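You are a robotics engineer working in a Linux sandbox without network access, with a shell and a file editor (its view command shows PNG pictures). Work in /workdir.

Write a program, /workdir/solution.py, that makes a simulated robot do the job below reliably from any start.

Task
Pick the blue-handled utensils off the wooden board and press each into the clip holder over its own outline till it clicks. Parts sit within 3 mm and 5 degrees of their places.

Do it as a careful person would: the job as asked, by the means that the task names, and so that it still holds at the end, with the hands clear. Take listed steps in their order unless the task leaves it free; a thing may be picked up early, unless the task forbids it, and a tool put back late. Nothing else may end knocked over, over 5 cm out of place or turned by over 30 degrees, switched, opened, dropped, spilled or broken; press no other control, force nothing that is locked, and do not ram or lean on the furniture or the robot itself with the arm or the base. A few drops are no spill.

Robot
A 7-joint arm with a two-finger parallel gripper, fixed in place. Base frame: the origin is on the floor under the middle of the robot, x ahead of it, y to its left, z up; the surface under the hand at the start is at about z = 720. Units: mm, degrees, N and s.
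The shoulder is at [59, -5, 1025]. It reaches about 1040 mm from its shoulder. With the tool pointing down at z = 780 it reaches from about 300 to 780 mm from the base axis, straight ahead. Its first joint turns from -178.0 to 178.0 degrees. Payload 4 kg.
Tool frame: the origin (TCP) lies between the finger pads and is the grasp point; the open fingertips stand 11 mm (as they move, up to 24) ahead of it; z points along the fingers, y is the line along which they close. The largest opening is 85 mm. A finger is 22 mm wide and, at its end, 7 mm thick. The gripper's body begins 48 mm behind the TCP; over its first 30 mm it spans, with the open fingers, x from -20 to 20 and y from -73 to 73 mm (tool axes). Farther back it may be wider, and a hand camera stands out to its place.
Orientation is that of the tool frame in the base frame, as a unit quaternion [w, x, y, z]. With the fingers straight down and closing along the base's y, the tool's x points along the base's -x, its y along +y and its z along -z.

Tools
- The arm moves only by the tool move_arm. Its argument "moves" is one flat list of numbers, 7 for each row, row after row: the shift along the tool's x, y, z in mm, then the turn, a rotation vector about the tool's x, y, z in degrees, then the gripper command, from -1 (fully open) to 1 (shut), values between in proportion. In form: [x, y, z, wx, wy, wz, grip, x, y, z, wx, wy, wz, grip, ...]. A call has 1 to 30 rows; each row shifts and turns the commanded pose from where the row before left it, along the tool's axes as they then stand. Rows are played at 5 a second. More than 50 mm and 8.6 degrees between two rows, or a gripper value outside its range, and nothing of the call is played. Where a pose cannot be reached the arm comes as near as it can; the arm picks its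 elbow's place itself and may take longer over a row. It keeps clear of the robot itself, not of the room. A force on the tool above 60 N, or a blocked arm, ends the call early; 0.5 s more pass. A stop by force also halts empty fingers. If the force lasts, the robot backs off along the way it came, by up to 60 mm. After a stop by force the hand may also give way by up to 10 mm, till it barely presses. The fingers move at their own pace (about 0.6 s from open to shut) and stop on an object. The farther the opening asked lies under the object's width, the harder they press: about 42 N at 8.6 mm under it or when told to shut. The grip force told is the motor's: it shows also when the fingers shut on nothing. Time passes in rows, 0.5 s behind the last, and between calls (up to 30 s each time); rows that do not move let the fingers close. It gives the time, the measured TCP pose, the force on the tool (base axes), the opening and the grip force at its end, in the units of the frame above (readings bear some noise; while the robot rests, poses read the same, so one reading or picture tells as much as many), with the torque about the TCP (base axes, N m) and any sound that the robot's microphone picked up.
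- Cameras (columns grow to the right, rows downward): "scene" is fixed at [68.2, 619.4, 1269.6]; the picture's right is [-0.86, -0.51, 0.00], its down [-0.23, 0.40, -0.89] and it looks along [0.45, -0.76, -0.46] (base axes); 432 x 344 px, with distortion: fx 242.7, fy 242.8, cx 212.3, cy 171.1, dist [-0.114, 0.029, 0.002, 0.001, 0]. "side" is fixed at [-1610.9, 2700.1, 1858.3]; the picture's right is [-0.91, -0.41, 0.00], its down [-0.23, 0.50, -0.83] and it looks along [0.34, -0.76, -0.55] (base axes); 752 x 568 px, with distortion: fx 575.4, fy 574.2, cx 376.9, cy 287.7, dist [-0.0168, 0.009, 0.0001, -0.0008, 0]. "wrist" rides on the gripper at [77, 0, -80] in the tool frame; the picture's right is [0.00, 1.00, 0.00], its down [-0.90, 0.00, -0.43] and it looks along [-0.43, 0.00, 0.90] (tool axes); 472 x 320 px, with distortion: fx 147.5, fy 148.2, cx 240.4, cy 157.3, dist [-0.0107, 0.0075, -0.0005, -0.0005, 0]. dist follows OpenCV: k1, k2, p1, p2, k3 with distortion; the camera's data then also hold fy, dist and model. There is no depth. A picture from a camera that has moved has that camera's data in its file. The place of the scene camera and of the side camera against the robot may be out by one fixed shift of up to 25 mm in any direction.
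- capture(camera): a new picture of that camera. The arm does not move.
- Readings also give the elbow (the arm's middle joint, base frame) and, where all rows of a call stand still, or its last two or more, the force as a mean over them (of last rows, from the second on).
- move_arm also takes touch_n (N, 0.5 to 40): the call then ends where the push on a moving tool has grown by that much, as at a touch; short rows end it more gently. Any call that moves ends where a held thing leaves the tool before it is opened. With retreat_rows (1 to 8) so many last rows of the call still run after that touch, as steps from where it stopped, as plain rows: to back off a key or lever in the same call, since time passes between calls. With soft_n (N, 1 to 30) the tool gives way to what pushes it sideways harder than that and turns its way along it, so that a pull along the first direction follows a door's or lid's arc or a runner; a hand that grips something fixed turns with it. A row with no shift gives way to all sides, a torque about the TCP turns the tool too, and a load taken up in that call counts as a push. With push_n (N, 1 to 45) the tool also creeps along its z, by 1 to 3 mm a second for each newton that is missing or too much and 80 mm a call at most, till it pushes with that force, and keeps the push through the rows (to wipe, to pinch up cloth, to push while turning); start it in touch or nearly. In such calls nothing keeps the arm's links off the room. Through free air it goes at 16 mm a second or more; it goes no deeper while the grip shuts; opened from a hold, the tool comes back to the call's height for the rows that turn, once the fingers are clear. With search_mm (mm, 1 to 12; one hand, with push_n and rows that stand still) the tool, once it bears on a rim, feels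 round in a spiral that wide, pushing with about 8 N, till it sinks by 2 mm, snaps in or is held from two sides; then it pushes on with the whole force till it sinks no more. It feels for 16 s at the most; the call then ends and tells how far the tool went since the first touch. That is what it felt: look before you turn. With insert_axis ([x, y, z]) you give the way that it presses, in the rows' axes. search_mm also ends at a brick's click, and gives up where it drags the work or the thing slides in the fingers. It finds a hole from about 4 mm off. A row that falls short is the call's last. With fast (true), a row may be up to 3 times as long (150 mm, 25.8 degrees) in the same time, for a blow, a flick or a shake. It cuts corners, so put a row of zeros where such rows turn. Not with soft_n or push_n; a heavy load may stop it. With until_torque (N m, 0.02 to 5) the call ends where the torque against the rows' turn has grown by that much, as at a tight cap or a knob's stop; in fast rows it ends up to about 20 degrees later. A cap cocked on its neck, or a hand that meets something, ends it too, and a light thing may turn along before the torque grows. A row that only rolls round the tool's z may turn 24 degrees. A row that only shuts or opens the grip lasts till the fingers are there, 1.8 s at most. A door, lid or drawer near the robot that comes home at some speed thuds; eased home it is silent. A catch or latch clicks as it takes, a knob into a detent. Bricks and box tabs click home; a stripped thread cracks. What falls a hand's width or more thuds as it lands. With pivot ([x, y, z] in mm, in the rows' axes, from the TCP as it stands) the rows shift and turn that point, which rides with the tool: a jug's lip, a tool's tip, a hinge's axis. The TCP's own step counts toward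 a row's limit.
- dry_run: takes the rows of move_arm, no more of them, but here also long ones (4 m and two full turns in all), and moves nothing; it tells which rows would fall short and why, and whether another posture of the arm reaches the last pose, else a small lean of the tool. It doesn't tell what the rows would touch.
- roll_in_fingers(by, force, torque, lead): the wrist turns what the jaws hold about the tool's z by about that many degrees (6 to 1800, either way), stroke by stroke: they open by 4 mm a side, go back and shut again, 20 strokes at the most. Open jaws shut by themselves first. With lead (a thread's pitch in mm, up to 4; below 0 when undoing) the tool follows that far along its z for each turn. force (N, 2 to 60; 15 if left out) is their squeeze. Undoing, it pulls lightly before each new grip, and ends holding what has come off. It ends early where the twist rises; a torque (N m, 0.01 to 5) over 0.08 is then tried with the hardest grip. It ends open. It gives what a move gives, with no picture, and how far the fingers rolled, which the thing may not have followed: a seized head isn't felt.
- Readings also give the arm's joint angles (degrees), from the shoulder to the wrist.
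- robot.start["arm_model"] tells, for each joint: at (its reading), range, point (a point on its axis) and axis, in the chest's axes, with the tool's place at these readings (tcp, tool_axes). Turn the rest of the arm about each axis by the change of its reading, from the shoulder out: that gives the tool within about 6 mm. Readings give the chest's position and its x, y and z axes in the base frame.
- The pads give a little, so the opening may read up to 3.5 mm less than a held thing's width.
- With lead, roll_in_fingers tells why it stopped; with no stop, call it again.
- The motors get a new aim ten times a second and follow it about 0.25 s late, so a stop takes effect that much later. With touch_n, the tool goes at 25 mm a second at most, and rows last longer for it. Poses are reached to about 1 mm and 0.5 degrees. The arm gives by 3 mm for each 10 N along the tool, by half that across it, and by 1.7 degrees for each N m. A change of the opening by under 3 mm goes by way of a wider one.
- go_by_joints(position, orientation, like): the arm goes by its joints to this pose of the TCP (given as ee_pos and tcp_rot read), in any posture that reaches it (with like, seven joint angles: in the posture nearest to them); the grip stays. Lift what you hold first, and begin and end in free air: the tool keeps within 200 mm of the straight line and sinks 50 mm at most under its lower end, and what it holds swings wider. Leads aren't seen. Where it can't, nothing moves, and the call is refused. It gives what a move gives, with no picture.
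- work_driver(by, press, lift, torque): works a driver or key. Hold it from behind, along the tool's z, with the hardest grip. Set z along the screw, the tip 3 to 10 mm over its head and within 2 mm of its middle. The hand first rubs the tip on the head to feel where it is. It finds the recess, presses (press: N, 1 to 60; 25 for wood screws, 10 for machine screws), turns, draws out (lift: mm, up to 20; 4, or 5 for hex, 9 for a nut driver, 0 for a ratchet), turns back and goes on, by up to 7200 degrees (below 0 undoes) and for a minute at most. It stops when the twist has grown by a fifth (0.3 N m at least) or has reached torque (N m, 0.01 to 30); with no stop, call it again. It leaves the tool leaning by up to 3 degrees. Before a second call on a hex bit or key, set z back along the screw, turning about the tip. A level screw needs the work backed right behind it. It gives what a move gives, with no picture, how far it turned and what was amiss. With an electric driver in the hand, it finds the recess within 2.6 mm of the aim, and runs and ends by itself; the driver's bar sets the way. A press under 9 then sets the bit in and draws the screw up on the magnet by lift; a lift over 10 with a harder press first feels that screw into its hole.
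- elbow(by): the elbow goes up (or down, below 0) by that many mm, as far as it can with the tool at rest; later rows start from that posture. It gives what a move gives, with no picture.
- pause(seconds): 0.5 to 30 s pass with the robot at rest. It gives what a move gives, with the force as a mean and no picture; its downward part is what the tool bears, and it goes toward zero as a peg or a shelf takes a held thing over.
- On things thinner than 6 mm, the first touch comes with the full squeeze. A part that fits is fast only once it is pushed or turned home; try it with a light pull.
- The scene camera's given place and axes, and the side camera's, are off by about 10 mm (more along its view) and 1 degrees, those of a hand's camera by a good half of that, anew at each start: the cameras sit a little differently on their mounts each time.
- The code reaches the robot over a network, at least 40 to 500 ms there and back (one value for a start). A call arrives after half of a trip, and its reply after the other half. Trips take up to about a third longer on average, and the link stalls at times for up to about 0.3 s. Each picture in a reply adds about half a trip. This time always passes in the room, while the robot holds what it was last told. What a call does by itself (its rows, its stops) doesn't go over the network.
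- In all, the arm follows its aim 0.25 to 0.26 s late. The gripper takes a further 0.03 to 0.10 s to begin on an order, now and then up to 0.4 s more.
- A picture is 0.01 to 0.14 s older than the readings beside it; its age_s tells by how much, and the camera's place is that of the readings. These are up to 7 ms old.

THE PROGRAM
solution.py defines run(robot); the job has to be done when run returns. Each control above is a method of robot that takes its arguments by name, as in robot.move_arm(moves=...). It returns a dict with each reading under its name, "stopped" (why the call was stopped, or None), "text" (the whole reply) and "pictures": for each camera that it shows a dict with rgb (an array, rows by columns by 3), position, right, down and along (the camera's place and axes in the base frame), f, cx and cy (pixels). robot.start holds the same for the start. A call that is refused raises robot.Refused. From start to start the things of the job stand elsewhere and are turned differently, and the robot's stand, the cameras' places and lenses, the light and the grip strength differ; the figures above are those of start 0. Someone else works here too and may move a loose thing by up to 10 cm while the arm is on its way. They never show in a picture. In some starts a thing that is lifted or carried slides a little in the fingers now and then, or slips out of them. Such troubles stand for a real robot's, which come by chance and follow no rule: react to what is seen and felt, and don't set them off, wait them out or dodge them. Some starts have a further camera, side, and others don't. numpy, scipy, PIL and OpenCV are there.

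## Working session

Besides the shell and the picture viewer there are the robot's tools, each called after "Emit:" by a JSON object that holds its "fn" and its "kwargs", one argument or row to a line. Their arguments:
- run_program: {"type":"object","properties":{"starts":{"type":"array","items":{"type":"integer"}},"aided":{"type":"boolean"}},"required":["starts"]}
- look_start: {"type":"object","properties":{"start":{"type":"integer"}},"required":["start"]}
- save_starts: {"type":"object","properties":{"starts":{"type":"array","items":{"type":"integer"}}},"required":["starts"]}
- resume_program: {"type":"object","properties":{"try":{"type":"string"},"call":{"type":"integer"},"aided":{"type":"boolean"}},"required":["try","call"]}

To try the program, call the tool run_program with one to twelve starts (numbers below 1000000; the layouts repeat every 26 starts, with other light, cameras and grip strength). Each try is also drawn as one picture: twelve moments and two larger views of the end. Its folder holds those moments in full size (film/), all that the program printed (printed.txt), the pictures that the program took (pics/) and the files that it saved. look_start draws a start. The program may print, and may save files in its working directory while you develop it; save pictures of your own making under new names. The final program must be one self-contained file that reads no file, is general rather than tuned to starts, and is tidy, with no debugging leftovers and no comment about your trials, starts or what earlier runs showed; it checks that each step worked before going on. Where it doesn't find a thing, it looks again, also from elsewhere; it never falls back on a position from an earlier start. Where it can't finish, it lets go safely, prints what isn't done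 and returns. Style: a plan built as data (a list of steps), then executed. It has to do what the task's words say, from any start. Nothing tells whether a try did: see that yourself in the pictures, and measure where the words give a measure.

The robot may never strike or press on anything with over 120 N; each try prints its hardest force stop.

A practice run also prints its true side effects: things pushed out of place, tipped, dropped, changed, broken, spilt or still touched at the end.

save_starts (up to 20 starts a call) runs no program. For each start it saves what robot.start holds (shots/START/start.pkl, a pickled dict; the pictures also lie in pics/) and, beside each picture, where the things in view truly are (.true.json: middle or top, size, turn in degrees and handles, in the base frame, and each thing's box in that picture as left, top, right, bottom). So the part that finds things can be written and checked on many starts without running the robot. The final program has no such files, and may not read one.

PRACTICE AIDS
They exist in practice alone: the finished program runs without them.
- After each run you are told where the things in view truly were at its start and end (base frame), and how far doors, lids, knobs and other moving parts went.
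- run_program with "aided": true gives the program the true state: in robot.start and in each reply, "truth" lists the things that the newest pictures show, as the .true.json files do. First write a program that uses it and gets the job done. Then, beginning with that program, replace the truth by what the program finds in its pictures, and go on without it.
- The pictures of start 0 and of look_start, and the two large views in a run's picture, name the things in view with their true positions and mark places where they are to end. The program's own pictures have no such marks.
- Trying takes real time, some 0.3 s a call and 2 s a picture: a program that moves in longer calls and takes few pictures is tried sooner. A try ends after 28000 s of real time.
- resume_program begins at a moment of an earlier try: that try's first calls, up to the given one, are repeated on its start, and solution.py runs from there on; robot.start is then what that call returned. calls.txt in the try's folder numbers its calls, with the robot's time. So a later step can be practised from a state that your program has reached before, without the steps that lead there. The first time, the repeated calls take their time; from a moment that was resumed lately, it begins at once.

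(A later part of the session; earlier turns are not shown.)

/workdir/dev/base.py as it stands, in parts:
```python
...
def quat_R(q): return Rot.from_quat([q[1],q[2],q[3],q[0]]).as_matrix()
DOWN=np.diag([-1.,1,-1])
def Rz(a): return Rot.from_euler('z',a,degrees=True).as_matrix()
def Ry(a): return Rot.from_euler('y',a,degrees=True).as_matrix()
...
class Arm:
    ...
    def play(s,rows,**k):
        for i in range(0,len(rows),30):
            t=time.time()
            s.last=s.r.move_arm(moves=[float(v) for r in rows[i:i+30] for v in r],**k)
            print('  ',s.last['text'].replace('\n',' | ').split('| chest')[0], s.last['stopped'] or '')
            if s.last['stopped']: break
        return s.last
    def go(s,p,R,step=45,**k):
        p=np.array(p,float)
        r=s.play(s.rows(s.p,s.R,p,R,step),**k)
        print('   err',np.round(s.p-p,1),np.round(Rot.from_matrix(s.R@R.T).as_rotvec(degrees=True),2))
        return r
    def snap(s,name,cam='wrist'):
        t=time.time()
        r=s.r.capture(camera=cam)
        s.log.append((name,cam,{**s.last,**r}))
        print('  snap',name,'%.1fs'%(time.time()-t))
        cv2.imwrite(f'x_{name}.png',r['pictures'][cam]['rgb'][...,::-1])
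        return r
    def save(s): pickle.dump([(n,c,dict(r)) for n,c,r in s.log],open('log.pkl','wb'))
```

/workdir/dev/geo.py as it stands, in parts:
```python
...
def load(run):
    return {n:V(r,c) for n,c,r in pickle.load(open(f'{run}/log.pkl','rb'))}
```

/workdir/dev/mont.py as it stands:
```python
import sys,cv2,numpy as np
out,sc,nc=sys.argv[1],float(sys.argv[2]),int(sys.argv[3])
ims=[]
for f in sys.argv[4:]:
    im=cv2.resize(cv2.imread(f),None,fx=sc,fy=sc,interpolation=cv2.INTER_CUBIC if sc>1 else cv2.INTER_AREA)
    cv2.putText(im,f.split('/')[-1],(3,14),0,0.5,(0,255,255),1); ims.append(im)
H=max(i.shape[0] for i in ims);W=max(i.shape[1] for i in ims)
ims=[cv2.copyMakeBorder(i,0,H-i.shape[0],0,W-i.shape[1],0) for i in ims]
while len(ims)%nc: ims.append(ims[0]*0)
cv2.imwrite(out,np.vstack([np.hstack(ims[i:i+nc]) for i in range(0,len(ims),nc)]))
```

View /workdir/tmp/a.png

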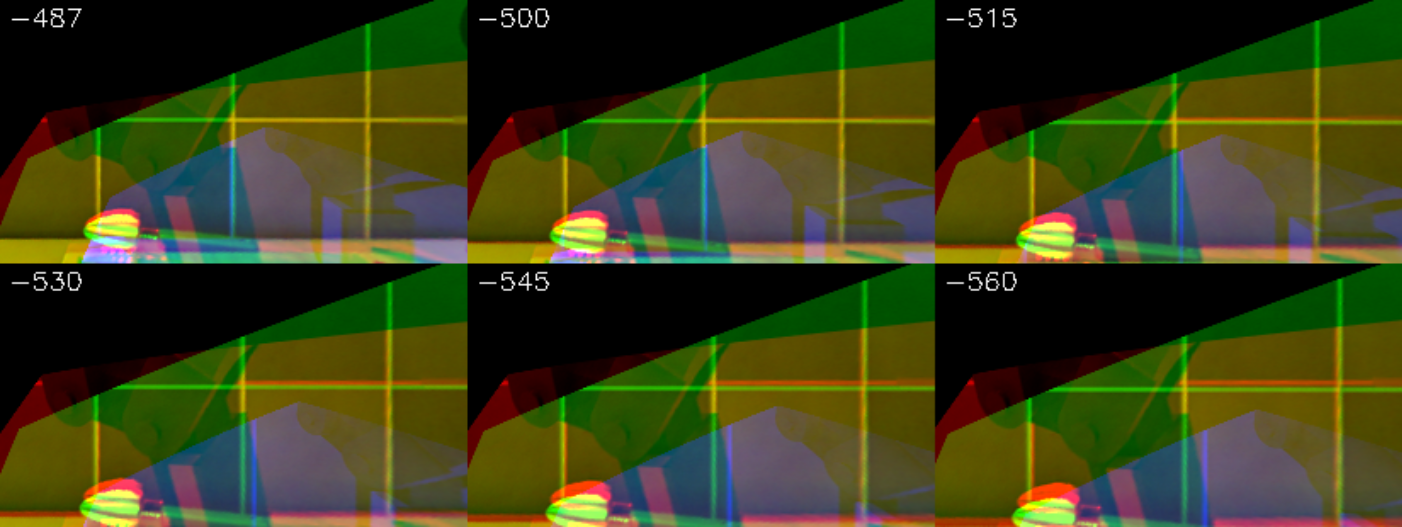

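```bash
cd /workdir; cat > dev/kin.py <<'EOF'
class Chain:
    def __init__(s,start):
        m=start['arm_model']
        s.q0=np.array(m['at']); s.lim=np.array(m['range']); o=np.array(start['chest position']); A=np.array(start['chest axes']).T
        s.pt=np.array(m['point'])@A.T+o; s.ax=np.array(m['axis'])@A.T; s.ax/=np.linalg.norm(s.ax,axis=1)[:,None]
        s.p0=A@m['tcp']+o; s.R0=Rot.from_matrix(A@np.array(m['tool_axes']).T).as_matrix()
    def fk(s,q):
        Rs=Rot.from_rotvec(s.ax*(np.array(q)-s.q0)[:,None],degrees=True).as_matrix()
        R=np.eye(3);t=np.zeros(3);P=[];A=[]
        for i in range(7):
            P.append(R@s.pt[i]+t);A.append(R@s.ax[i])
            t=t+R@(s.pt[i]-Rs[i]@s.pt[i]);R=R@Rs[i]
        return R@s.p0+t,R@s.R0,np.array(P),np.array(A)
    def ik(s,p,R,q,j3):
        q=np.array(q,float);q[2]=j3;free=[0,1,3,4,5,6]
        for _ in range(40):
            pp,RR,P,A=s.fk(q)
            e=np.r_[p-pp,300*Rot.from_matrix(R@RR.T).as_rotvec()]
            if np.linalg.norm(e)<.05: return q
            J=np.vstack([np.cross(A,pp-P).T,300*A.T])[:,free]
            d=np.linalg.solve(J.T@J+100*np.eye(6),J.T@e)
            q[free]+=np.degrees(d*min(1,.5/abs(d).max()))
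        return None
EOF
cat > dev/k1.py <<'EOF'
exec(open('dev/base.py').read()); exec(open('dev/kin.py').read())
np.set_printoptions(suppress=True,precision=1,linewidth=200)
st=pickle.load(open('shots/2/start.pkl','rb')); c=Chain(st)
for n,_,r in pickle.load(open('runs/005_start2/log.pkl','rb'))[:8]:
    p,R,P,A=c.fk(r['joint angles']); print(n,p-r['ee_pos'],Rot.from_matrix(R@quat_R(r['tcp_rot']).T).as_rotvec(degrees=True),P[3]-r['elbow'])
for s in range(26): print(s,pickle.load(open(f'shots/{s}/start.pkl','rb'))['joint angles'],end='; ')
print()
for r in (350,450,600,700,750,780,800,820):
  for z in (755,850,950):
    for pit in (0,-15):
        q=c.ik(np.array([r,0,z]),Ry(pit)@Rz(180)@DOWN,[0,45,0,80,0,55,0],0)
        print(r,z,pit,q,end=' | ')
    print()
EOF
python3 dev/k1.py
```

```text
h900 [ 0.1  0.2 -0. ] [ 0.1  0.  -0. ] [-0.3  1.8 -2.1]
t1 [-0.3 -0.2 -0.6] [-0.   0.1 -0.1] [ 0.4 -3.5 -0.5]
t2 [-0.3 -0.8  0.2] [-0.1  0.1 -0.1] [-1.8 -4.3  3.1]
t3 [ 0.2  0.2 -0.3] [-0.  -0.1 -0. ] [ 0.7 -2.9 -0.9]
t4 [ 0.4 -0.   0.3] [-0.  -0.1  0. ] [-0.5  0.6  0.2]
t5 [ 0.1 -0.3  0.1] [ 0. -0. -0.] [-0.1 -0.1  0.5]
t6 [-0.   0.2  0.3] [-0.1 -0.1  0. ] [-1.2  0.1  2.4]
s1 [-0.2 -0.  -0.4] [-0.  -0.1 -0. ] [ 1.7  0.2 -1.2]
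0 [-13.6, 19.9, -43.3, 94.1, 14.2, 71.7, 147.5]; 1 [-25.7, 14.5, 16.6, 104.3, -4.6, 61.9, -136.0]; 2 [11.3, 30.4, 42.5, 84.0, -20.8, 73.7, -146.8]; 3 [43.8, 14.5, -3.1, 83.1, 0.8, 82.4, 133.1]; 4 [47.4, 20.2, -2.9, 94.3, 1.1, 65.5, 129.4]; 5 [-2.5, 16.2, -37.3, 96.7, 10.3, 70.6, 142.9]; 6 [-27.7, 31.5, -63.9, 80.3, 28.1, 85.2, 145.1]; 7 [19.5, 24.4, -22.5, 89.2, 9.8, 68.3, 136.2]; 8 [-46.2, 41.0, -93.8, 86.3, 41.1, 95.2, 135.7]; 9 [-8.4, 27.0, 34.7, 73.6, -15.0, 83.9, -138.3]; 10 [-35.4, 29.4, -63.7, 83.8, 26.4, 83.0, 151.5]; 11 [123.1, -44.3, 79.5, 90.4, 43.8, 97.0, 139.0]; 12 [-2.6, 18.0, -37.1, 91.4, 11.1, 74.4, 143.9]; 13 [-69.9, 18.8, 0.6, 89.8, -0.2, 71.3, -109.5]; 14 [-2.1, 26.8, 34.8, 75.0, -15.0, 82.7, -144.2]; 15 [-15.6, 27.2, 29.3, 76.7, -13.2, 79.3, -135.5]; 16 [-25.1, 27.9, -53.2, 88.8, 22.8, 74.7, 149.0]; 17 [-2.6, 12.6, 18.5, 87.2, -4.0, 80.9, -158.7]; 18 [54.9, 15.7, -1.4, 83.5, 0.4, 80.8, 123.7]; 19 [-17.5, 27.4, 27.6, 77.7, -12.6, 77.8, -134.8]; 20 [-0.5, 15.7, -32.2, 86.3, 8.4, 80.4, 147.8]; 21 [32.3, 16.0, -11.3, 91.1, 3.2, 73.2, 135.9]; 22 [-5.0, 28.5, 37.3, 78.4, -17.2, 78.7, -137.7]; 23 [-3.7, 30.0, 35.4, 84.4, -17.8, 71.2, -138.8]; 24 [11.3, 29.6, 43.5, 81.6, -20.4, 76.8, -146.9]; 25 [-45.4, 41.8, -94.4, 86.9, 41.9, 95.1, 134.2]; 
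350 755 0 [ -0.3  33.9   0.  136.   -0.   10.2   0.3] | 350 755 -15 [ -0.4  35.7   0.  150.8   0.3 -21.5   0.1] | 
350 850 0 [ -0.3  17.2   0.  131.   -0.   31.8   0.3] | 350 850 -15 [ -0.3  11.5   0.  144.9  -0.6   8.6   0.9] | 
350 950 0 [ -0.3   4.8   0.  121.1  -0.   54.1   0.3] | 350 950 -15 [ -0.4  -5.    0.  133.3  -0.2  36.7   0.5] | 
450 755 0 [ -0.2  38.8   0.  117.5  -0.   23.7   0.2] | 450 755 -15 [ -0.2  36.6   0.  132.6   0.8  -4.1  -0.6] | 
450 850 0 [ -0.2  26.6   0.  113.5  -0.   39.9   0.2] | 450 850 -15 [ -0.2  20.6   0.  128.4  -0.2  16.    0.4] | 
450 950 0 [ -0.2  17.1   0.  105.   -0.   57.9   0.2] | 450 950 -15 [ -0.2   8.3   0.  119.3  -0.1  37.4   0.3] | 
600 755 0 [-0.1 50.4  0.  86.2 -0.  43.4  0.1] | 600 755 -15 [ -0.2  44.9   0.  103.9  -0.2  16.2   0.3] | 
600 850 0 [-0.1 41.9  0.  82.6 -0.  55.5  0.1] | 600 850 -15 [ -0.2  34.4   0.  100.6  -0.1  29.9   0.2] | 
600 950 0 [-0.1 35.5  0.  74.4 -0.  70.   0.1] | 600 950 -15 [-0.2 26.2  0.  93.  -0.1 45.8  0.2] | 
700 755 0 [-0.1 61.5  0.  59.2 -0.  59.3  0.1] | 700 755 -15 [-0.1 53.3  0.  81.6 -0.1 30.1  0.2] | 
700 850 0 [-0.1 54.9  0.  54.9 -0.  70.1  0.1] | 700 850 -15 [-0.1 45.   0.  78.4 -0.1 41.6  0.2] | 
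700 950 0 [-0.1 51.   0.  44.4 -0.  84.6  0.1] | 700 950 -15 [-0.1 38.7  0.  70.6 -0.  55.7  0.2] | 
750 755 0 [-0.1 69.6  0.  40.3 -0.  70.2  0.1] | 750 755 -15 [-0.1 58.6  0.  68.5 -0.1 37.9  0.2] | 
750 850 0 [-0.1 64.3  0.  34.3 -0.  81.3  0.1] | 750 850 -15 [-0.1 51.2  0.  65.  -0.  48.7  0.1] | 
750 950 0 [ -0.1  64.7   0.   15.2  -0.  100.1   0.1] | 750 950 -15 [-0.1 46.   0.  56.4 -0.  62.6  0.1] | 
780 755 0 [-0.1 77.2  0.  22.7 -0.  80.2  0.1] | 780 755 -15 [-0.1 62.4  0.  59.4 -0.  43.2  0.1] | 
780 850 0 [-0.1 75.2  0.   9.8 -0.  95.   0.1] | 780 850 -15 [-0.1 55.5  0.  55.7 -0.  53.8  0.1] | 
780 950 0 None | 780 950 -15 [-0.1 51.2  0.  46.  -0.  67.8  0.1] | 
800 755 0 None | 800 755 -15 [-0.1 65.2  0.  52.7 -0.  47.1  0.1] | 
800 850 0 None | 800 850 -15 [-0.1 58.8  0.  48.6 -0.  57.7  0.1] | 
800 950 0 None | 800 950 -15 [-0.1 55.3  0.  37.5 -0.  72.2  0.1] | 
820 755 0 None | 820 755 -15 [-0.1 68.5  0.  44.9 -0.  51.6  0.1] | 
820 850 0 None | 820 850 -15 [-0.1 62.5  0.  40.3 -0.  62.2  0.1] | 
820 950 0 None | 820 950 -15 [-0.1 60.4  0.  26.5 -0.  78.   0.1] | 
```

```bash
cd /workdir; cat > dev/e3.py <<'EOF'
def R_q(R):
    x,y,z,w=Rot.from_matrix(R).as_quat(); return [w,x,y,z]
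def short(r): return ' | '.join(l for l in r['text'].split('\n') if not l.startswith(('chest','joints allow')))
def run(robot):
    a=Arm(robot); c=Chain(robot.start)
    T={t['name']:t for t in robot.start['truth']}
    h=np.array(T['utensil clip holder']['centre'])
    OUT=Rz(180)@DOWN
    def gj(p,R,j3=0):
        az=np.degrees(np.arctan2(p[1],p[0]))
        psi=np.degrees(np.arctan2(R[1,0],R[0,0]))
        q=c.ik(np.array(p,float),R,[az,45,0,80,0,55,-((psi-az+180)%360-180)*-1],j3); print('like',np.round(q))
        try:
            a.last=robot.go_by_joints(position=[float(v) for v in p],orientation=R_q(R),like=[float(v) for v in q]); print('GJ',short(a.last))
        except robot.Refused as e: print('refused',e)
    try:
        gj([h[0]-60,h[1],950],OUT)
        for d in ([0,0,0],[0,0,0],[.5,0,0],[.5,0,0],[0,.5,0],[0,0,.5],[0,0,20],[0,0,-20],[30,0,0],[-30,0,0]):
            a.play([d+[0,0,0,-1]])
        t=T['blue-handled portion scoop']; d=np.radians(t['yaw']+90); u=np.array([np.cos(d),np.sin(d),0])
        hc=np.array(t['centre'])-u*(199/2-52); hc[2]=742
        R=Rz(t['yaw']+90)@OUT
        a.go(hc+[0,0,150],R); a.snap('p1')
        a.grip=1-2*36/85
        a.go(hc+[0,0,70],R); a.snap('p2')
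        a.go(hc+[0,0,25],R); a.snap('p3')
        a.go(hc+[0,0,5],R,step=2,touch_n=4)
        a.play([[0,0,-1.5,0,0,0,a.grip]])
        a.grip=1; a.play([[0]*6+[1]]); a.snap('p4')
        a.go(a.p+[0,0,60],R); a.snap('p5')
        a.go([h[0]-60,h[1]+121,820],OUT); a.snap('p6')
        a.go([h[0]-60,h[1]+121,798],OUT); a.snap('p7')
        for i in range(26):
            r=a.play([[0,0,1.5,0,0,0,1]])
            if abs(r['contact_force'][2])>35: break
        a.snap('p8')
        a.grip=1-2*34/85; a.play([[0]*6+[a.grip]])
        a.go(a.p+[0,0,60],OUT); a.snap('p9')
        print(a.log[-1][2]['truth'])
    finally: a.save()
EOF
cat dev/base.py dev/kin.py dev/e3.py > solution.py
```

```text
(no output)
```

Emit:
{"fn": "run_program", "kwargs": {
  "starts": [11],
  "aided": true
}}

```text
start 11: the program ran to its end; ended at 71 s after 57 calls; force stops 0; side effects: none; picture: runs/006_start11/film.png
truly, at the start (base frame, mm): blue-handled portion scoop middle [615.0, 328.0, 741.0], turned -87.0 degrees; blue-handled basting brush middle [620.0, 404.0, 740.0], turned 88.0 degrees; blue-handled whisk middle [438.0, 175.0, 741.0], turned 102.0 degrees; blue-handled lemon reamer middle [609.0, -338.0, 749.0], turned -87.0 degrees; blue-handled meat mallet middle [625.0, -263.0, 744.0], turned 92.0 degrees; utensil clip holder middle [625.0, -55.0, 750.0], turned -90.0 degrees; long wooden board middle [660.0, 35.0, 726.0], turned -90.0 degrees
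truly, at the end (base frame, mm): blue-handled portion scoop middle [612.0, 65.0, 758.0], turned -90.0 degrees; blue-handled basting brush middle [620.0, 404.0, 740.0], turned 88.0 degrees; blue-handled whisk middle [438.0, 175.0, 741.0], turned 102.0 degrees; blue-handled lemon reamer middle [609.0, -338.0, 749.0], turned -87.0 degrees; blue-handled meat mallet middle [625.0, -263.0, 744.0], turned 92.0 degrees; long wooden board middle [660.0, 35.0, 726.0], turned -90.0 degrees; utensil clip holder middle [625.0, -55.0, 750.0], turned -90.0 degrees; dessert fork middle [802.0, -10.0, 742.0], turned 93.0 degrees; red-handled portion scoop middle [795.0, 310.0, 741.0], turned 4.0 degrees; soup spoon middle [795.0, -260.0, 738.0], turned 84.0 degrees
[0.02, 0.35, -0.03] | gripper_width: 21.7 | grasp_force: 38.6 | joint angles: [6.3, 45.3, -1.4, 92.7, 1.6, 41.7, -8.4] | elbow: [356.6, 26.2, 1319.7] | joints allow a turn about the tool's z of: [210.0, -230.0]  
  snap p8 1.3s
   t: 69.5 | ee_pos: [564.5, 64.2, 778.2] | tcp_rot: [0.0, 1.0, 0.0, -0.003] | contact_force: [0.1, -0.9, 0.1] | mean force: [-0.37, 0.45, -0.11] | moment: [0.0, 0.02, 0.0] | gripper_width: 34.6 | grasp_force: 0.0 | joint angles: [6.3, 45.4, -1.4, 92.5, 1.5, 42.4, -8.3] | elbow: [356.6, 26.2, 1319.7] | joints allow a turn about the tool's z of: [210.0, -230.0]  
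   t: 70.7 | ee_pos: [566.4, 65.0, 820.9] | tcp_rot: [0.001, 1.0, 0.0, 0.004] | contact_force: [-0.4, 0.5, -0.3] | moment: [0.01, -0.04, 0.02] | gripper_width: 34.6 | grasp_force: 0.0 | joint angles: [6.3, 41.0, -1.5, 91.5, 1.5, 47.0, -8.4] | elbow: [335.0, 23.9, 1342.0] | joints allow a turn about the tool's z of: [210.0, -230.0]  
   err [  1.9   0.8 -17.3] [-0.11 -0.46  0.  ]
  snap p9 0.7s
[{'name': 'blue-handled portion scoop', 'centre': [612.0, 65.0, 758.0], 'size': [48.0, 199.0, 28.0], 'yaw': -90.0, 'tilt': 1, 'foot_top_z': [743.0, 774.0]}, {'name': 'blue-handled basting brush', 'centre': [620.0, 404.0, 740.0], 'size': [38.0, 209.0, 17.0], 'yaw': 88.0, 'tilt': 0, 'foot_top_z': [732.0, 749.0]}, {'name': 'blue-handled whisk', 'centre': [438.0, 175.0, 741.0], 'size': [42.0, 228.0, 42.0], 'yaw': 102.0, 'tilt': 0, 'foot_top_z': [720.0, 762.0]}, {'name': 'blue-handled lemon reamer', 'centre': [609.0, -338.0, 749.0], 'size': [42.0, 184.0, 42.0], 'yaw': -87.0, 'tilt': 5, 'foot_top_z': [719.0, 778.0]}, {'name': 'blue-handled meat mallet', 'centre': [625.0, -263.0, 744.0], 'size': [44.0, 208.0, 28.0], 'yaw': 92.0, 'tilt': 2, 'foot_top_z': [726.0, 761.0]}, {'name': 'long wooden board', 'centre': [660.0, 35.0, 726.0], 'size': [820.0, 350.0, 12.0], 'yaw': -90.0, 'tilt': 0, 'foot_top_z': [720.0, 732.0]}, {'name': 'utensil clip holder', 'centre': [625.0, -55.0, 750.0], 'size': [310.0, 260.0, 36.0], 'yaw': -90.0, 'tilt': 0, 'foot_top_z': [732.0, 768.0]}, {'name': 'dessert fork', 'centre': [802.0, -10.0, 742.0], 'size': [170.0, 23.0, 20.0], 'yaw': 93.0, 'tilt': 0, 'foot_top_z': [732.0, 752.0]}, {'name': 'red-handled portion scoop', 'centre': [795.0, 310.0, 741.0], 'size': [48.0, 199.0, 28.0], 'yaw': 4.0, 'tilt': 4, 'foot_top_z': [720.0, 762.0]}, {'name': 'soup spoon', 'centre': [795.0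, -260.0, 738.0], 'size': [175.0, 42.0, 14.0], 'yaw': 84.0, 'tilt': 0, 'foot_top_z': [731.0, 746.0]}]
```

```bash
cd /workdir; f=runs/006_start11; grep -v snap $f/printed.txt | sed -E 's/\| (joints allow|elbow|mean force)[^|]*//g; s/(ee_pos|tcp_rot|contact_force|gripper_width|grasp_force|moment|joint angles)://g' | awk 'NR<=2{print;next}{sub(/\| *\[[^]]*,[^]]*,[^]]*,[^]]*,[^]]*,[^]]*,[^]]*\]/,"");print}' | cut -c1-260 | head -62;  python3 dev/mont.py tmp/a.png 1.15 3 $f/x_p{1,2,3,4,5,6,7,8,9}.png
```

```text
like [-6. 31.  0. 82.  0. 67.  6.]
GJ t: 7.8 |  [565.2, -54.8, 949.9] |  [0.001, 1.0, -0.002, 0.002] |  [0.3, -0.1, -0.8] |  [0.01, -0.01, 0.03] |  85.3 |  0.1 |  [-6.0, 31.3, 0.5, 82.1, -0.2, 66.4, 6.3] 
   t: 8.9 |  [565.2, -54.6, 949.6] |  [0.001, 1.0, -0.002, 0.002] |  [0.4, 0.9, 0.9] |  [0.0, -0.04, 0.0] |  85.3 |  0.1  
   t: 10.0 |  [565.2, -54.6, 949.7] |  [0.001, 1.0, -0.002, 0.002] |  [0.0, -0.3, -0.5] |  [0.02, 0.0, -0.02] |  85.3 |  0.2  
   t: 11.1 |  [565.2, -54.6, 949.7] |  [0.001, 1.0, -0.002, 0.002] |  [-0.4, 0.7, 0.3] |  [0.01, 0.0, 0.0] |  85.3 |  0.1  
   t: 12.1 |  [565.2, -54.6, 949.7] |  [0.001, 1.0, -0.002, 0.002] |  [0.6, -0.5, 0.5] |  [-0.02, -0.01, 0.01] |  85.3 |  0.0  
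   t: 13.1 |  [565.2, -54.6, 949.7] |  [0.001, 1.0, -0.002, 0.002] |  [-0.1, -0.5, 0.0] |  [0.0, 0.0, -0.01] |  85.3 |  0.1  
   t: 14.2 |  [565.8, -55.3, 950.0] |  [0.001, 1.0, -0.002, 0.002] |  [0.0, 0.1, 0.0] |  [0.01, 0.02, 0.0] |  85.3 |  0.0  
   t: 15.3 |  [565.2, -57.2, 930.7] |  [0.001, 1.0, -0.002, 0.001] |  [-0.1, -1.1, 0.1] |  [0.01, 0.0, 0.02] |  85.3 |  0.1  
   t: 16.3 |  [563.5, -56.1, 949.3] |  [0.001, 1.0, -0.002, 0.002] |  [-0.1, 0.1, -0.7] |  [0.01, 0.0, 0.01] |  85.3 |  0.1  
   t: 17.4 |  [593.7, -55.2, 949.8] |  [0.001, 1.0, -0.001, 0.0] |  [0.4, -0.1, -0.7] |  [0.02, -0.02, 0.01] |  85.3 |  0.1  
   t: 18.4 |  [562.7, -56.4, 950.2] |  [0.001, 1.0, -0.002, 0.003] |  [0.0, 0.0, -0.7] |  [-0.06, -0.06, -0.03] |  85.3 |  0.0  
   t: 21.1 |  [566.4, 326.2, 887.5] |  [0.0, 1.0, 0.027, -0.002] |  [-0.6, -0.1, 1.2] |  [0.04, -0.06, 0.02] |  85.3 |  0.1  
   err [-1.2  0.7 -4.5] [-0.01  0.23  0.09]
   t: 23.0 |  [569.1, 328.3, 813.0] |  [0.0, 1.0, 0.027, -0.004] |  [0.3, -0.2, 0.6] |  [0.01, -0.02, 0.0] |  36.8 |  0.0  
   err [1.5 2.8 1. ] [-0.01  0.46  0.09]
   t: 24.8 |  [569.2, 323.6, 767.6] |  [-0.001, 1.0, 0.027, 0.004] |  [0.4, -1.1, 0.2] |  [-0.01, 0.06, 0.03] |  36.8 |  0.1  
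   err [ 1.6 -1.9  0.6] [ 0.13 -0.46  0.09]
   t: 28.6 |  [567.0, 325.0, 754.9] |  [-0.001, 1.0, 0.028, -0.002] |  [0.0, 0.4, 0.6] |  [-0.01, 0.02, -0.01] |  36.7 |  0.2  
   err [-0.6 -0.5  7.9] [0.11 0.23 0.21]
   t: 29.7 |  [566.3, 324.2, 756.0] |  [-0.001, 1.0, 0.028, -0.002] |  [0.0, 0.7, -0.4] |  [-0.05, 0.03, -0.03] |  36.7 |  0.0  
   t: 30.9 |  [566.4, 324.1, 756.1] |  [-0.001, 1.0, 0.028, -0.002] |  [-0.2, -1.1, 1.1] |  [-0.03, 0.01, -0.01] |  21.9 |  38.6  
   t: 32.7 |  [564.9, 323.3, 817.6] |  [0.0, 1.0, 0.024, 0.002] |  [0.6, -0.7, -1.8] |  [0.02, 0.04, 0.01] |  21.9 |  38.9  
   err [-1.5 -0.8  1.5] [ 0.01 -0.23 -0.25]
   t: 36.1 |  [566.7, 69.7, 818.3] |  [0.0, 1.0, 0.001, -0.002] |  [0.5, 0.7, -1.3] |  [0.02, 0.0, -0.01] |  21.9 |  38.3  
   err [ 1.7  3.7 -1.7] [0.   0.23 0.11]
   t: 38.5 |  [565.5, 63.6, 799.6] |  [0.001, 1.0, -0.003, 0.003] |  [-0.4, 0.1, -1.0] |  [0.02, -0.02, 0.02] |  21.9 |  38.9  
   err [ 0.5 -2.4  1.6] [-0.11 -0.34 -0.34]
   t: 40.1 |  [565.7, 62.9, 798.0] |  [0.001, 1.0, -0.003, 0.003] |  [0.2, -0.4, -0.6] |  [-0.01, 0.01, 0.0] |  21.9 |  38.6  
   t: 41.2 |  [566.6, 63.8, 797.0] |  [0.001, 1.0, -0.003, 0.003] |  [0.7, -0.6, -1.1] |  [-0.04, 0.03, 0.0] |  21.9 |  38.5  
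   t: 42.2 |  [565.6, 62.9, 794.4] |  [0.001, 1.0, -0.003, 0.002] |  [0.4, 0.3, -1.5] |  [0.01, 0.04, 0.02] |  21.9 |  38.4  
   t: 43.3 |  [566.5, 63.6, 793.6] |  [0.001, 1.0, -0.003, 0.003] |  [0.4, 0.4, -1.4] |  [0.01, 0.04, 0.0] |  21.9 |  38.9  
   t: 44.4 |  [566.6, 63.9, 791.7] |  [0.001, 1.0, -0.003, 0.003] |  [0.2, -0.1, -2.1] |  [0.04, 0.05, -0.01] |  21.9 |  38.6  
   t: 45.5 |  [567.0, 63.8, 790.2] |  [0.001, 1.0, -0.003, 0.003] |  [0.5, 0.1, -0.8] |  [0.03, 0.02, -0.04] |  21.9 |  38.6  
   t: 46.5 |  [566.8, 63.8, 788.6] |  [0.001, 1.0, -0.003, 0.003] |  [-0.5, 0.0, 0.3] |  [0.03, 0.0, -0.04] |  21.9 |  39.0  
   t: 47.6 |  [567.0, 63.8, 787.4] |  [0.001, 1.0, -0.003, 0.003] |  [0.0, -1.1, -1.0] |  [-0.02, 0.02, 0.01] |  21.9 |  39.9  
   t: 48.6 |  [566.9, 63.8, 786.3] |  [0.001, 1.0, -0.003, 0.003] |  [-1.2, 0.1, -1.1] |  [0.0, 0.02, -0.01] |  21.9 |  38.6  
   t: 49.7 |  [566.6, 63.7, 784.8] |  [0.001, 1.0, -0.003, 0.003] |  [0.2, 1.8, 0.0] |  [0.01, 0.05, -0.05] |  21.9 |  38.9  
   t: 50.7 |  [566.2, 64.2, 781.9] |  [0.001, 1.0, -0.003, 0.002] |  [0.6, 1.4, -0.6] |  [-0.01, 0.05, -0.01] |  21.9 |  38.5  
   t: 51.9 |  [566.9, 64.5, 781.2] |  [0.0, 1.0, -0.001, 0.003] |  [1.0, 3.3, 0.0] |  [0.05, 0.01, -0.06] |  21.9 |  38.7  
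   t: 52.9 |  [566.2, 64.5, 779.3] |  [0.0, 1.0, -0.001, 0.002] |  [1.2, 1.3, 0.5] |  [0.02, 0.11, -0.09] |  21.9 |  37.9  
   t: 54.0 |  [566.2, 64.5, 779.2] |  [0.0, 1.0, -0.001, 0.001] |  [-0.9, 3.1, 3.8] |  [0.06, 0.15, -0.12] |  21.9 |  38.5  
   t: 55.1 |  [566.2, 64.5, 779.2] |  [0.0, 1.0, -0.001, 0.001] |  [-1.6, 3.4, 5.4] |  [0.04, 0.19, -0.07] |  21.9 |  38.8  
   t: 56.1 |  [566.2, 64.5, 779.1] |  [0.0, 1.0, -0.001, 0.001] |  [-1.3, 2.8, 9.3] |  [0.05, 0.26, -0.08] |  21.9 |  38.8  
   t: 57.2 |  [566.2, 64.5, 779.1] |  [0.0, 1.0, -0.001, 0.001] |  [-2.0, 1.6, 10.3] |  [0.0, 0.29, -0.11] |  21.9 |  38.6  
   t: 58.2 |  [566.1, 64.5, 779.1] |  [0.0, 1.0, -0.001, 0.0] |  [-3.2, 2.9, 13.6] |  [0.02, 0.26, -0.1] |  21.9 |  38.8  
   t: 59.3 |  [566.1, 64.5, 779.0] |  [0.0, 1.0, -0.001, 0.0] |  [-3.4, 1.5, 16.4] |  [0.02, 0.36, -0.08] |  21.9 |  38.8  
   t: 60.3 |  [566.1, 64.5, 779.0] |  [0.0, 1.0, -0.001, 0.0] |  [-5.6, 1.5, 18.7] |  [0.0, 0.38, -0.08] |  21.9 |  38.6  
   t: 61.4 |  [566.0, 64.5, 778.9] |  [0.0, 1.0, 0.0, 0.0] |  [-4.5, 1.2, 19.2] |  [-0.02, 0.4, -0.08] |  21.9 |  38.3  
   t: 62.5 |  [566.0, 64.5, 778.8] |  [0.0, 1.0, 0.0, 0.0] |  [-5.6, 1.3, 21.9] |  [0.01, 0.41, -0.05] |  21.9 |  38.7  
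   t: 63.6 |  [565.9, 64.5, 778.8] |  [0.0, 1.0, 0.0, 0.001] |  [-5.9, 1.0, 23.8] |  [0.0, 0.43, -0.04] |  21.9 |  38.7  
   t: 64.6 |  [566.0, 64.5, 778.8] |  [0.0, 1.0, 0.0, 0.001] |  [-8.4, 0.4, 27.8] |  [0.01, 0.38, -0.05] |  21.9 |  39.0  
   t: 65.6 |  [565.9, 64.5, 778.7] |  [0.0, 1.0, 0.0, 0.002] |  [-9.1, 0.0, 29.8] |  [0.01, 0.33, -0.05] |  21.7 |  38.9  
   t: 66.7 |  [565.8, 64.5, 778.6] |  [0.0, 1.0, 0.0, 0.002] |  [-11.6, -0.2, 32.6] |  [0.02, 0.35, -0.03] |  21.7 |  38.6  
   t: 69.5 |  [564.5, 64.2, 778.2] |  [0.0, 1.0, 0.0, -0.003] |  [0.1, -0.9, 0.1] |  [0.0, 0.02, 0.0] |  34.6 |  0.0  
   t: 70.7 |  [566.4, 65.0, 820.9] |  [0.001, 1.0, 0.0, 0.004] |  [-0.4, 0.5, -0.3] |  [0.01, -0.04, 0.02] |  34.6 |  0.0  
   err [  1.9   0.8 -17.3] [-0.11 -0.46  0.  ]
[{'name': 'blue-handled portion scoop', 'centre': [612.0, 65.0, 758.0], 'size': [48.0, 199.0, 28.0], 'yaw': -90.0, 'tilt': 1, 'foot_top_z': [743.0, 774.0]}, {'name': 'blue-handled basting brush', 'centre': [620.0, 404.0, 740.0], 'size': [38.0, 209.0, 17.0], 'y
```

View /workdir/tmp/a.png

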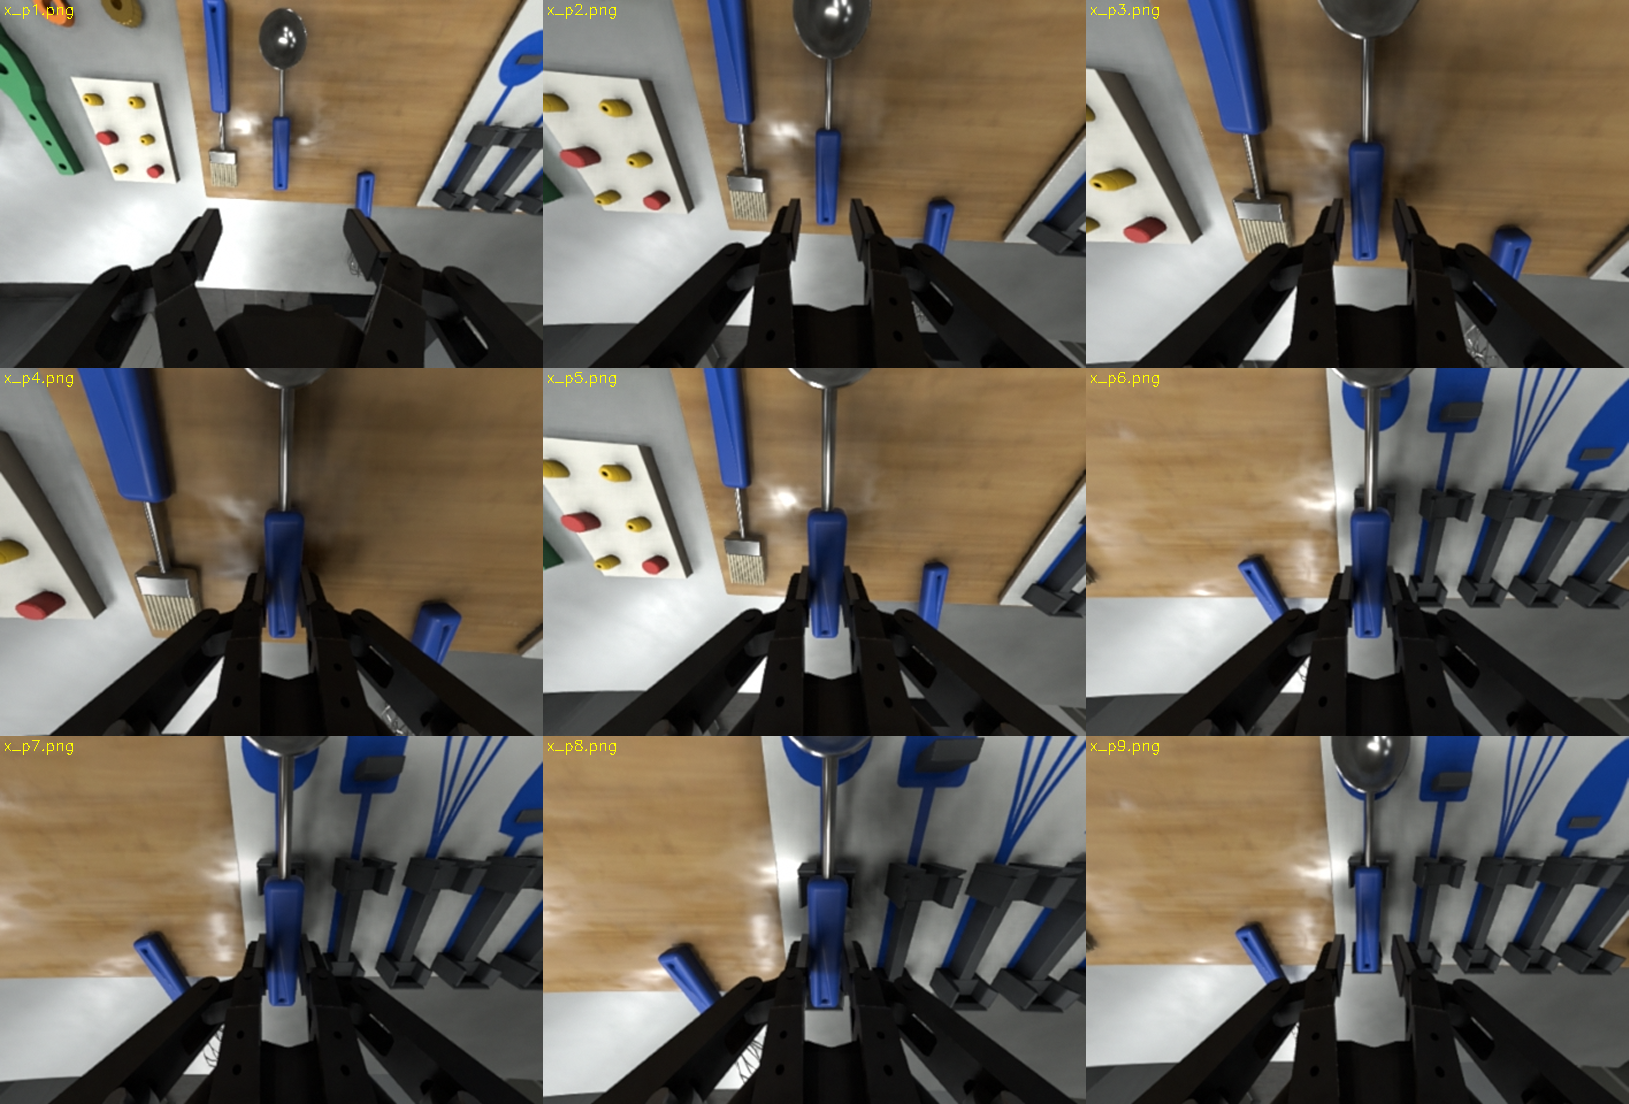

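```bash
cd /workdir; f=runs/006_start11; grep -v snap $f/printed.txt | sed -n '18p;19p;29,54p' | sed -E 's/\| (joints allow|elbow|mean force|tcp_rot|joint angles|moment)[^|]*//g' | cut -c1-300; python3 -c "
import pickle
for n,c,r in pickle.load(open('$f/log.pkl','rb')): print(n,[k for k in r if k not in ('t','ee_pos','tcp_rot','contact_force','moment','gripper_width','grasp_force','joint angles','elbow','chest position','chest axes','pictures','truth','text','taken')], r['stopped'])
"; grep -il "click" $f/* ; python3 dev/mont.py tmp/a.png 1 3 $f/film/0[0-5]*
```

```text
   err [ 1.6 -1.9  0.6] [ 0.13 -0.46  0.09]
   t: 28.6 | ee_pos: [567.0, 325.0, 754.9] | contact_force: [0.0, 0.4, 0.6] | gripper_width: 36.7 | grasp_force: 0.2 
   t: 40.1 | ee_pos: [565.7, 62.9, 798.0] | contact_force: [0.2, -0.4, -0.6] | gripper_width: 21.9 | grasp_force: 38.6 
   t: 41.2 | ee_pos: [566.6, 63.8, 797.0] | contact_force: [0.7, -0.6, -1.1] | gripper_width: 21.9 | grasp_force: 38.5 
   t: 42.2 | ee_pos: [565.6, 62.9, 794.4] | contact_force: [0.4, 0.3, -1.5] | gripper_width: 21.9 | grasp_force: 38.4 
   t: 43.3 | ee_pos: [566.5, 63.6, 793.6] | contact_force: [0.4, 0.4, -1.4] | gripper_width: 21.9 | grasp_force: 38.9 
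   t: 44.4 | ee_pos: [566.6, 63.9, 791.7] | contact_force: [0.2, -0.1, -2.1] | gripper_width: 21.9 | grasp_force: 38.6 
   t: 45.5 | ee_pos: [567.0, 63.8, 790.2] | contact_force: [0.5, 0.1, -0.8] | gripper_width: 21.9 | grasp_force: 38.6 
   t: 46.5 | ee_pos: [566.8, 63.8, 788.6] | contact_force: [-0.5, 0.0, 0.3] | gripper_width: 21.9 | grasp_force: 39.0 
   t: 47.6 | ee_pos: [567.0, 63.8, 787.4] | contact_force: [0.0, -1.1, -1.0] | gripper_width: 21.9 | grasp_force: 39.9 
   t: 48.6 | ee_pos: [566.9, 63.8, 786.3] | contact_force: [-1.2, 0.1, -1.1] | gripper_width: 21.9 | grasp_force: 38.6 
   t: 49.7 | ee_pos: [566.6, 63.7, 784.8] | contact_force: [0.2, 1.8, 0.0] | gripper_width: 21.9 | grasp_force: 38.9 
   t: 50.7 | ee_pos: [566.2, 64.2, 781.9] | contact_force: [0.6, 1.4, -0.6] | gripper_width: 21.9 | grasp_force: 38.5 
   t: 51.9 | ee_pos: [566.9, 64.5, 781.2] | contact_force: [1.0, 3.3, 0.0] | gripper_width: 21.9 | grasp_force: 38.7 
   t: 52.9 | ee_pos: [566.2, 64.5, 779.3] | contact_force: [1.2, 1.3, 0.5] | gripper_width: 21.9 | grasp_force: 37.9 
   t: 54.0 | ee_pos: [566.2, 64.5, 779.2] | contact_force: [-0.9, 3.1, 3.8] | gripper_width: 21.9 | grasp_force: 38.5 
   t: 55.1 | ee_pos: [566.2, 64.5, 779.2] | contact_force: [-1.6, 3.4, 5.4] | gripper_width: 21.9 | grasp_force: 38.8 
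   t: 56.1 | ee_pos: [566.2, 64.5, 779.1] | contact_force: [-1.3, 2.8, 9.3] | gripper_width: 21.9 | grasp_force: 38.8 
   t: 57.2 | ee_pos: [566.2, 64.5, 779.1] | contact_force: [-2.0, 1.6, 10.3] | gripper_width: 21.9 | grasp_force: 38.6 
   t: 58.2 | ee_pos: [566.1, 64.5, 779.1] | contact_force: [-3.2, 2.9, 13.6] | gripper_width: 21.9 | grasp_force: 38.8 
   t: 59.3 | ee_pos: [566.1, 64.5, 779.0] | contact_force: [-3.4, 1.5, 16.4] | gripper_width: 21.9 | grasp_force: 38.8 
   t: 60.3 | ee_pos: [566.1, 64.5, 779.0] | contact_force: [-5.6, 1.5, 18.7] | gripper_width: 21.9 | grasp_force: 38.6 
   t: 61.4 | ee_pos: [566.0, 64.5, 778.9] | contact_force: [-4.5, 1.2, 19.2] | gripper_width: 21.9 | grasp_force: 38.3 
   t: 62.5 | ee_pos: [566.0, 64.5, 778.8] | contact_force: [-5.6, 1.3, 21.9] | gripper_width: 21.9 | grasp_force: 38.7 
   t: 63.6 | ee_pos: [565.9, 64.5, 778.8] | contact_force: [-5.9, 1.0, 23.8] | gripper_width: 21.9 | grasp_force: 38.7 
   t: 64.6 | ee_pos: [566.0, 64.5, 778.8] | contact_force: [-8.4, 0.4, 27.8] | gripper_width: 21.9 | grasp_force: 39.0 
   t: 65.6 | ee_pos: [565.9, 64.5, 778.7] | contact_force: [-9.1, 0.0, 29.8] | gripper_width: 21.7 | grasp_force: 38.9 
   t: 66.7 | ee_pos: [565.8, 64.5, 778.6] | contact_force: [-11.6, -0.2, 32.6] | gripper_width: 21.7 | grasp_force: 38.6 
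p1 ['stopped', "joints allow a turn about the tool's z of"] None
p2 ['stopped', "joints allow a turn about the tool's z of"] None
p3 ['stopped', "joints allow a turn about the tool's z of"] None
p4 ['stopped', 'mean force', "joints allow a turn about the tool's z of"] None
p5 ['stopped', "joints allow a turn about the tool's z of"] None
p6 ['stopped', "joints allow a turn about the tool's z of"] None
p7 ['stopped', "joints allow a turn about the tool's z of"] None
p8 ['stopped', "joints allow a turn about the tool's z of"] None
p9 ['stopped', "joints allow a turn about the tool's z of"] Nonegrep: runs/006_start11/film: Is a directory
grep: runs/006_start11/pics: Is a directory
```

```bash
cd /workdir; sed -n '16,30p' runs/006_start11/calls.txt | tr '\n' ';'; cat > dev/e4.py <<'EOF'
SKIP=('t','pictures','truth','text','joint angles','elbow','chest position','chest axes',"joints allow a turn about the tool's z of",'grasp_force','mean force','tcp_rot')
def show(r): print(r['t'],{k:v for k,v in r.items() if k not in SKIP and v is not None})
def run(robot):
    show(robot.start)
    r=robot.move_arm(moves=[0,0,2,0,0,0,1]*15,touch_n=5); show(r); print(r['text'])
    for i in range(14):
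        r=robot.move_arm(moves=[0,0,1.5,0,0,0,1]); show(r)
    r=robot.move_arm(moves=[0,0,-21,0,0,0,1]); show(r)
    for i in range(8):
        r=robot.move_arm(moves=[0,0,-1.5,0,0,0,1]); show(r)
EOF
cp dev/e4.py solution.py
```

```text
16 24.8 s move_arm;17 25.2 s capture;18 28.6 s move_arm;19 29.7 s move_arm;20 30.9 s move_arm;21 31.3 s capture;22 32.7 s move_arm;23 33.1 s capture;24 36.1 s move_arm;25 36.5 s capture;26 38.5 s move_arm;27 38.9 s capture;28 40.1 s move_arm;29 41.2 s move_arm;30 42.2 s move_arm;
```

Emit:
{"fn": "resume_program", "kwargs": {
  "try": "006_start11",
  "call": 26
}}

```text
start 11: the program ran to its end; ended at 66 s after 24 calls; force stops 0; side effects: blue scoop is still touched; picture: runs/007_start11/film.png
truly, at the start (base frame, mm): blue-handled portion scoop middle [615.0, 328.0, 741.0], turned -87.0 degrees; blue-handled basting brush middle [620.0, 404.0, 740.0], turned 88.0 degrees; blue-handled whisk middle [438.0, 175.0, 741.0], turned 102.0 degrees; blue-handled lemon reamer middle [609.0, -338.0, 749.0], turned -87.0 degrees; blue-handled meat mallet middle [625.0, -263.0, 744.0], turned 92.0 degrees; utensil clip holder middle [625.0, -55.0, 750.0], turned -90.0 degrees; long wooden board middle [660.0, 35.0, 726.0], turned -90.0 degrees
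truly, at the end (base frame, mm): blue-handled portion scoop middle [612.0, 64.0, 774.0], turned -90.0 degrees; blue-handled basting brush middle [620.0, 404.0, 740.0], turned 88.0 degrees; blue-handled whisk middle [438.0, 175.0, 741.0], turned 102.0 degrees; blue-handled lemon reamer middle [609.0, -338.0, 749.0], turned -87.0 degrees; blue-handled meat mallet middle [625.0, -263.0, 744.0], turned 92.0 degrees; long wooden board middle [660.0, 35.0, 726.0], turned -90.0 degrees; utensil clip holder middle [625.0, -55.0, 750.0], turned -90.0 degrees; dessert fork middle [802.0, -10.0, 742.0], turned 93.0 degrees; red-handled portion scoop middle [795.0, 310.0, 741.0], turned 4.0 degrees; soup spoon middle [795.0, -260.0, 738.0], turned 84.0 degrees; rinse nozzle middle [579.0, 509.0, 735.0], turned 0.0 degrees; small end plug middle [533.0, 509.0, 735.0], turned 0.0 degrees
t': [0.05, 0.5, -0.04], 'gripper_width': 22.2}
46.6 {'ee_pos': [566.0, 64.5, 777.7], 'contact_force': [-3.0, 0.9, 8.8], 'moment': [0.01, 0.54, 0.0], 'gripper_width': 22.2}
47.7 {'ee_pos': [566.1, 64.5, 777.4], 'contact_force': [-5.0, 1.7, 12.2], 'moment': [0.0, 0.54, 0.0], 'gripper_width': 21.6}
48.7 {'ee_pos': [566.2, 64.5, 777.1], 'contact_force': [-5.8, 1.5, 13.7], 'moment': [0.03, 0.54, -0.03], 'gripper_width': 21.6}
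49.8 {'ee_pos': [565.4, 64.9, 775.8], 'contact_force': [-7.0, 1.0, 13.8], 'moment': [0.02, 0.52, 0.03], 'gripper_width': 21.6, 'heard': 'snap'}
50.8 {'ee_pos': [565.4, 64.9, 775.7], 'contact_force': [-7.0, 1.8, 18.5], 'moment': [-0.01, 0.49, -0.01], 'gripper_width': 21.6}
51.9 {'ee_pos': [565.4, 64.9, 775.7], 'contact_force': [-8.6, 1.3, 20.9], 'moment': [0.04, 0.43, -0.03], 'gripper_width': 21.6}
52.9 {'ee_pos': [565.4, 64.9, 775.7], 'contact_force': [-10.9, 2.0, 24.0], 'moment': [0.03, 0.44, -0.01], 'gripper_width': 21.6}
54.0 {'ee_pos': [565.4, 64.9, 775.6], 'contact_force': [-9.7, 2.1, 26.9], 'moment': [0.02, 0.36, 0.02], 'gripper_width': 21.6}
55.1 {'ee_pos': [565.4, 64.9, 775.6], 'contact_force': [-10.8, 2.5, 28.0], 'moment': [-0.01, 0.36, 0.04], 'gripper_width': 21.6}
56.1 {'ee_pos': [565.4, 64.9, 775.6], 'contact_force': [-11.7, 1.4, 32.6], 'moment': [-0.01, 0.33, -0.01], 'gripper_width': 21.6}
57.2 {'ee_pos': [564.9, 64.2, 778.8], 'contact_force': [0.2, 3.3, -0.8], 'moment': [0.05, 0.03, 0.0], 'gripper_width': 21.6, 'heard': 'pop'}
58.3 {'ee_pos': [564.4, 64.2, 779.8], 'contact_force': [-0.2, 1.9, -1.3], 'moment': [0.03, 0.04, 0.04], 'gripper_width': 21.6}
59.4 {'ee_pos': [564.6, 63.1, 781.7], 'contact_force': [0.8, 1.3, -0.9], 'moment': [0.01, -0.03, 0.07], 'gripper_width': 21.6}
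60.4 {'ee_pos': [565.5, 63.7, 784.1], 'contact_force': [-0.4, 0.0, -0.1], 'moment': [-0.03, -0.01, 0.02], 'gripper_width': 21.6}
61.5 {'ee_pos': [565.7, 64.5, 785.9], 'contact_force': [-0.5, 0.2, -1.1], 'moment': [-0.01, -0.03, 0.02], 'gripper_width': 21.6}
62.5 {'ee_pos': [565.0, 63.8, 787.8], 'contact_force': [-0.4, 0.4, -1.2], 'moment': [-0.01, -0.01, 0.02], 'gripper_width': 21.6}
63.6 {'ee_pos': [564.9, 63.8, 788.8], 'contact_force': [0.3, 1.2, -1.1], 'moment': [-0.05, 0.0, 0.0], 'gripper_width': 21.6}
64.6 {'ee_pos': [565.0, 63.6, 791.0], 'contact_force': [0.2, 0.5, 0.3], 'moment': [0.02, 0.03, 0.01], 'gripper_width': 21.6}
65.6 {'ee_pos': [565.4, 64.5, 792.6], 'contact_force': [0.2, -0.4, -0.5], 'moment': [-0.01, 0.01, 0.0], 'gripper_width': 21.6}
```

```bash
cd /workdir; head -24 runs/007_start11/printed.txt | cut -c1-250
```

```text
38.2 {'ee_pos': [565.5, 64.0, 798.6], 'contact_force': [0.2, -0.1, -1.4], 'moment': [0.01, 0.0, 0.03], 'gripper_width': 22.2, 'arm_model': {'at': [123.11, -44.28, 79.49, 90.4, 43.78, 96.96, 138.99], 'range': [[-175.0, 175.0], [-126.0, 126.0], [-175.0
41.4 {'stopped': "stopped in row 12: the force on the tool changed by as much as was asked; the commanded pose now lies on the row's line, as far along as the tool got", 'ee_pos': [564.7, 65.0, 779.8], 'contact_force': [-1.9, 1.0, -0.2], 'moment': [0
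t: 41.4
ee_pos: [564.7, 65.0, 779.8]
tcp_rot: [-0.001, 1.0, 0.0, -0.002]
contact_force: [-1.9, 1.0, -0.2]
moment: [0.02, 0.08, -0.06]
gripper_width: 22.2
grasp_force: 39.0
joint angles: [6.1, 45.2, -1.6, 92.6, 1.4, 42.5, -8.3]
elbow: [359.8, 28.1, 1323.2]
joints allow a turn about the tool's z of: [210.0, -230.0]
chest position: [0.1, -0.0, 1024.8]
chest axes: [[1.0, 0.0, 0.0], [0.0, 1.0, 0.0], [0.0, 0.0, 1.0]]
stopped in row 12: the force on the tool changed by as much as was asked; the commanded pose now lies on the row's line, as far along as the tool got
42.5 {'ee_pos': [565.2, 64.8, 779.8], 'contact_force': [-2.2, 2.6, 2.3], 'moment': [0.07, 0.2, -0.08], 'gripper_width': 22.2}
43.5 {'ee_pos': [565.2, 64.6, 779.5], 'contact_force': [-2.6, 1.6, 5.2], 'moment': [0.05, 0.35, -0.08], 'gripper_width': 22.2}
44.6 {'ee_pos': [565.4, 64.5, 779.2], 'contact_force': [-3.1, 1.9, 7.7], 'moment': [0.05, 0.49, -0.06], 'gripper_width': 22.2}
45.6 {'ee_pos': [565.8, 64.5, 778.6], 'contact_force': [-3.2, 1.8, 8.7], 'moment': [0.05, 0.5, -0.04], 'gripper_width': 22.2}
46.6 {'ee_pos': [566.0, 64.5, 777.7], 'contact_force': [-3.0, 0.9, 8.8], 'moment': [0.01, 0.54, 0.0], 'gripper_width': 22.2}
47.7 {'ee_pos': [566.1, 64.5, 777.4], 'contact_force': [-5.0, 1.7, 12.2], 'moment': [0.0, 0.54, 0.0], 'gripper_width': 21.6}
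48.7 {'ee_pos': [566.2, 64.5, 777.1], 'contact_force': [-5.8, 1.5, 13.7], 'moment': [0.03, 0.54, -0.03], 'gripper_width': 21.6}
49.8 {'ee_pos': [565.4, 64.9, 775.8], 'contact_force': [-7.0, 1.0, 13.8], 'moment': [0.02, 0.52, 0.03], 'gripper_width': 21.6, 'heard': 'snap'}
50.8 {'ee_pos': [565.4, 64.9, 775.7], 'contact_force': [-7.0, 1.8, 18.5], 'moment': [-0.01, 0.49, -0.01], 'gripper_width': 21.6}
```

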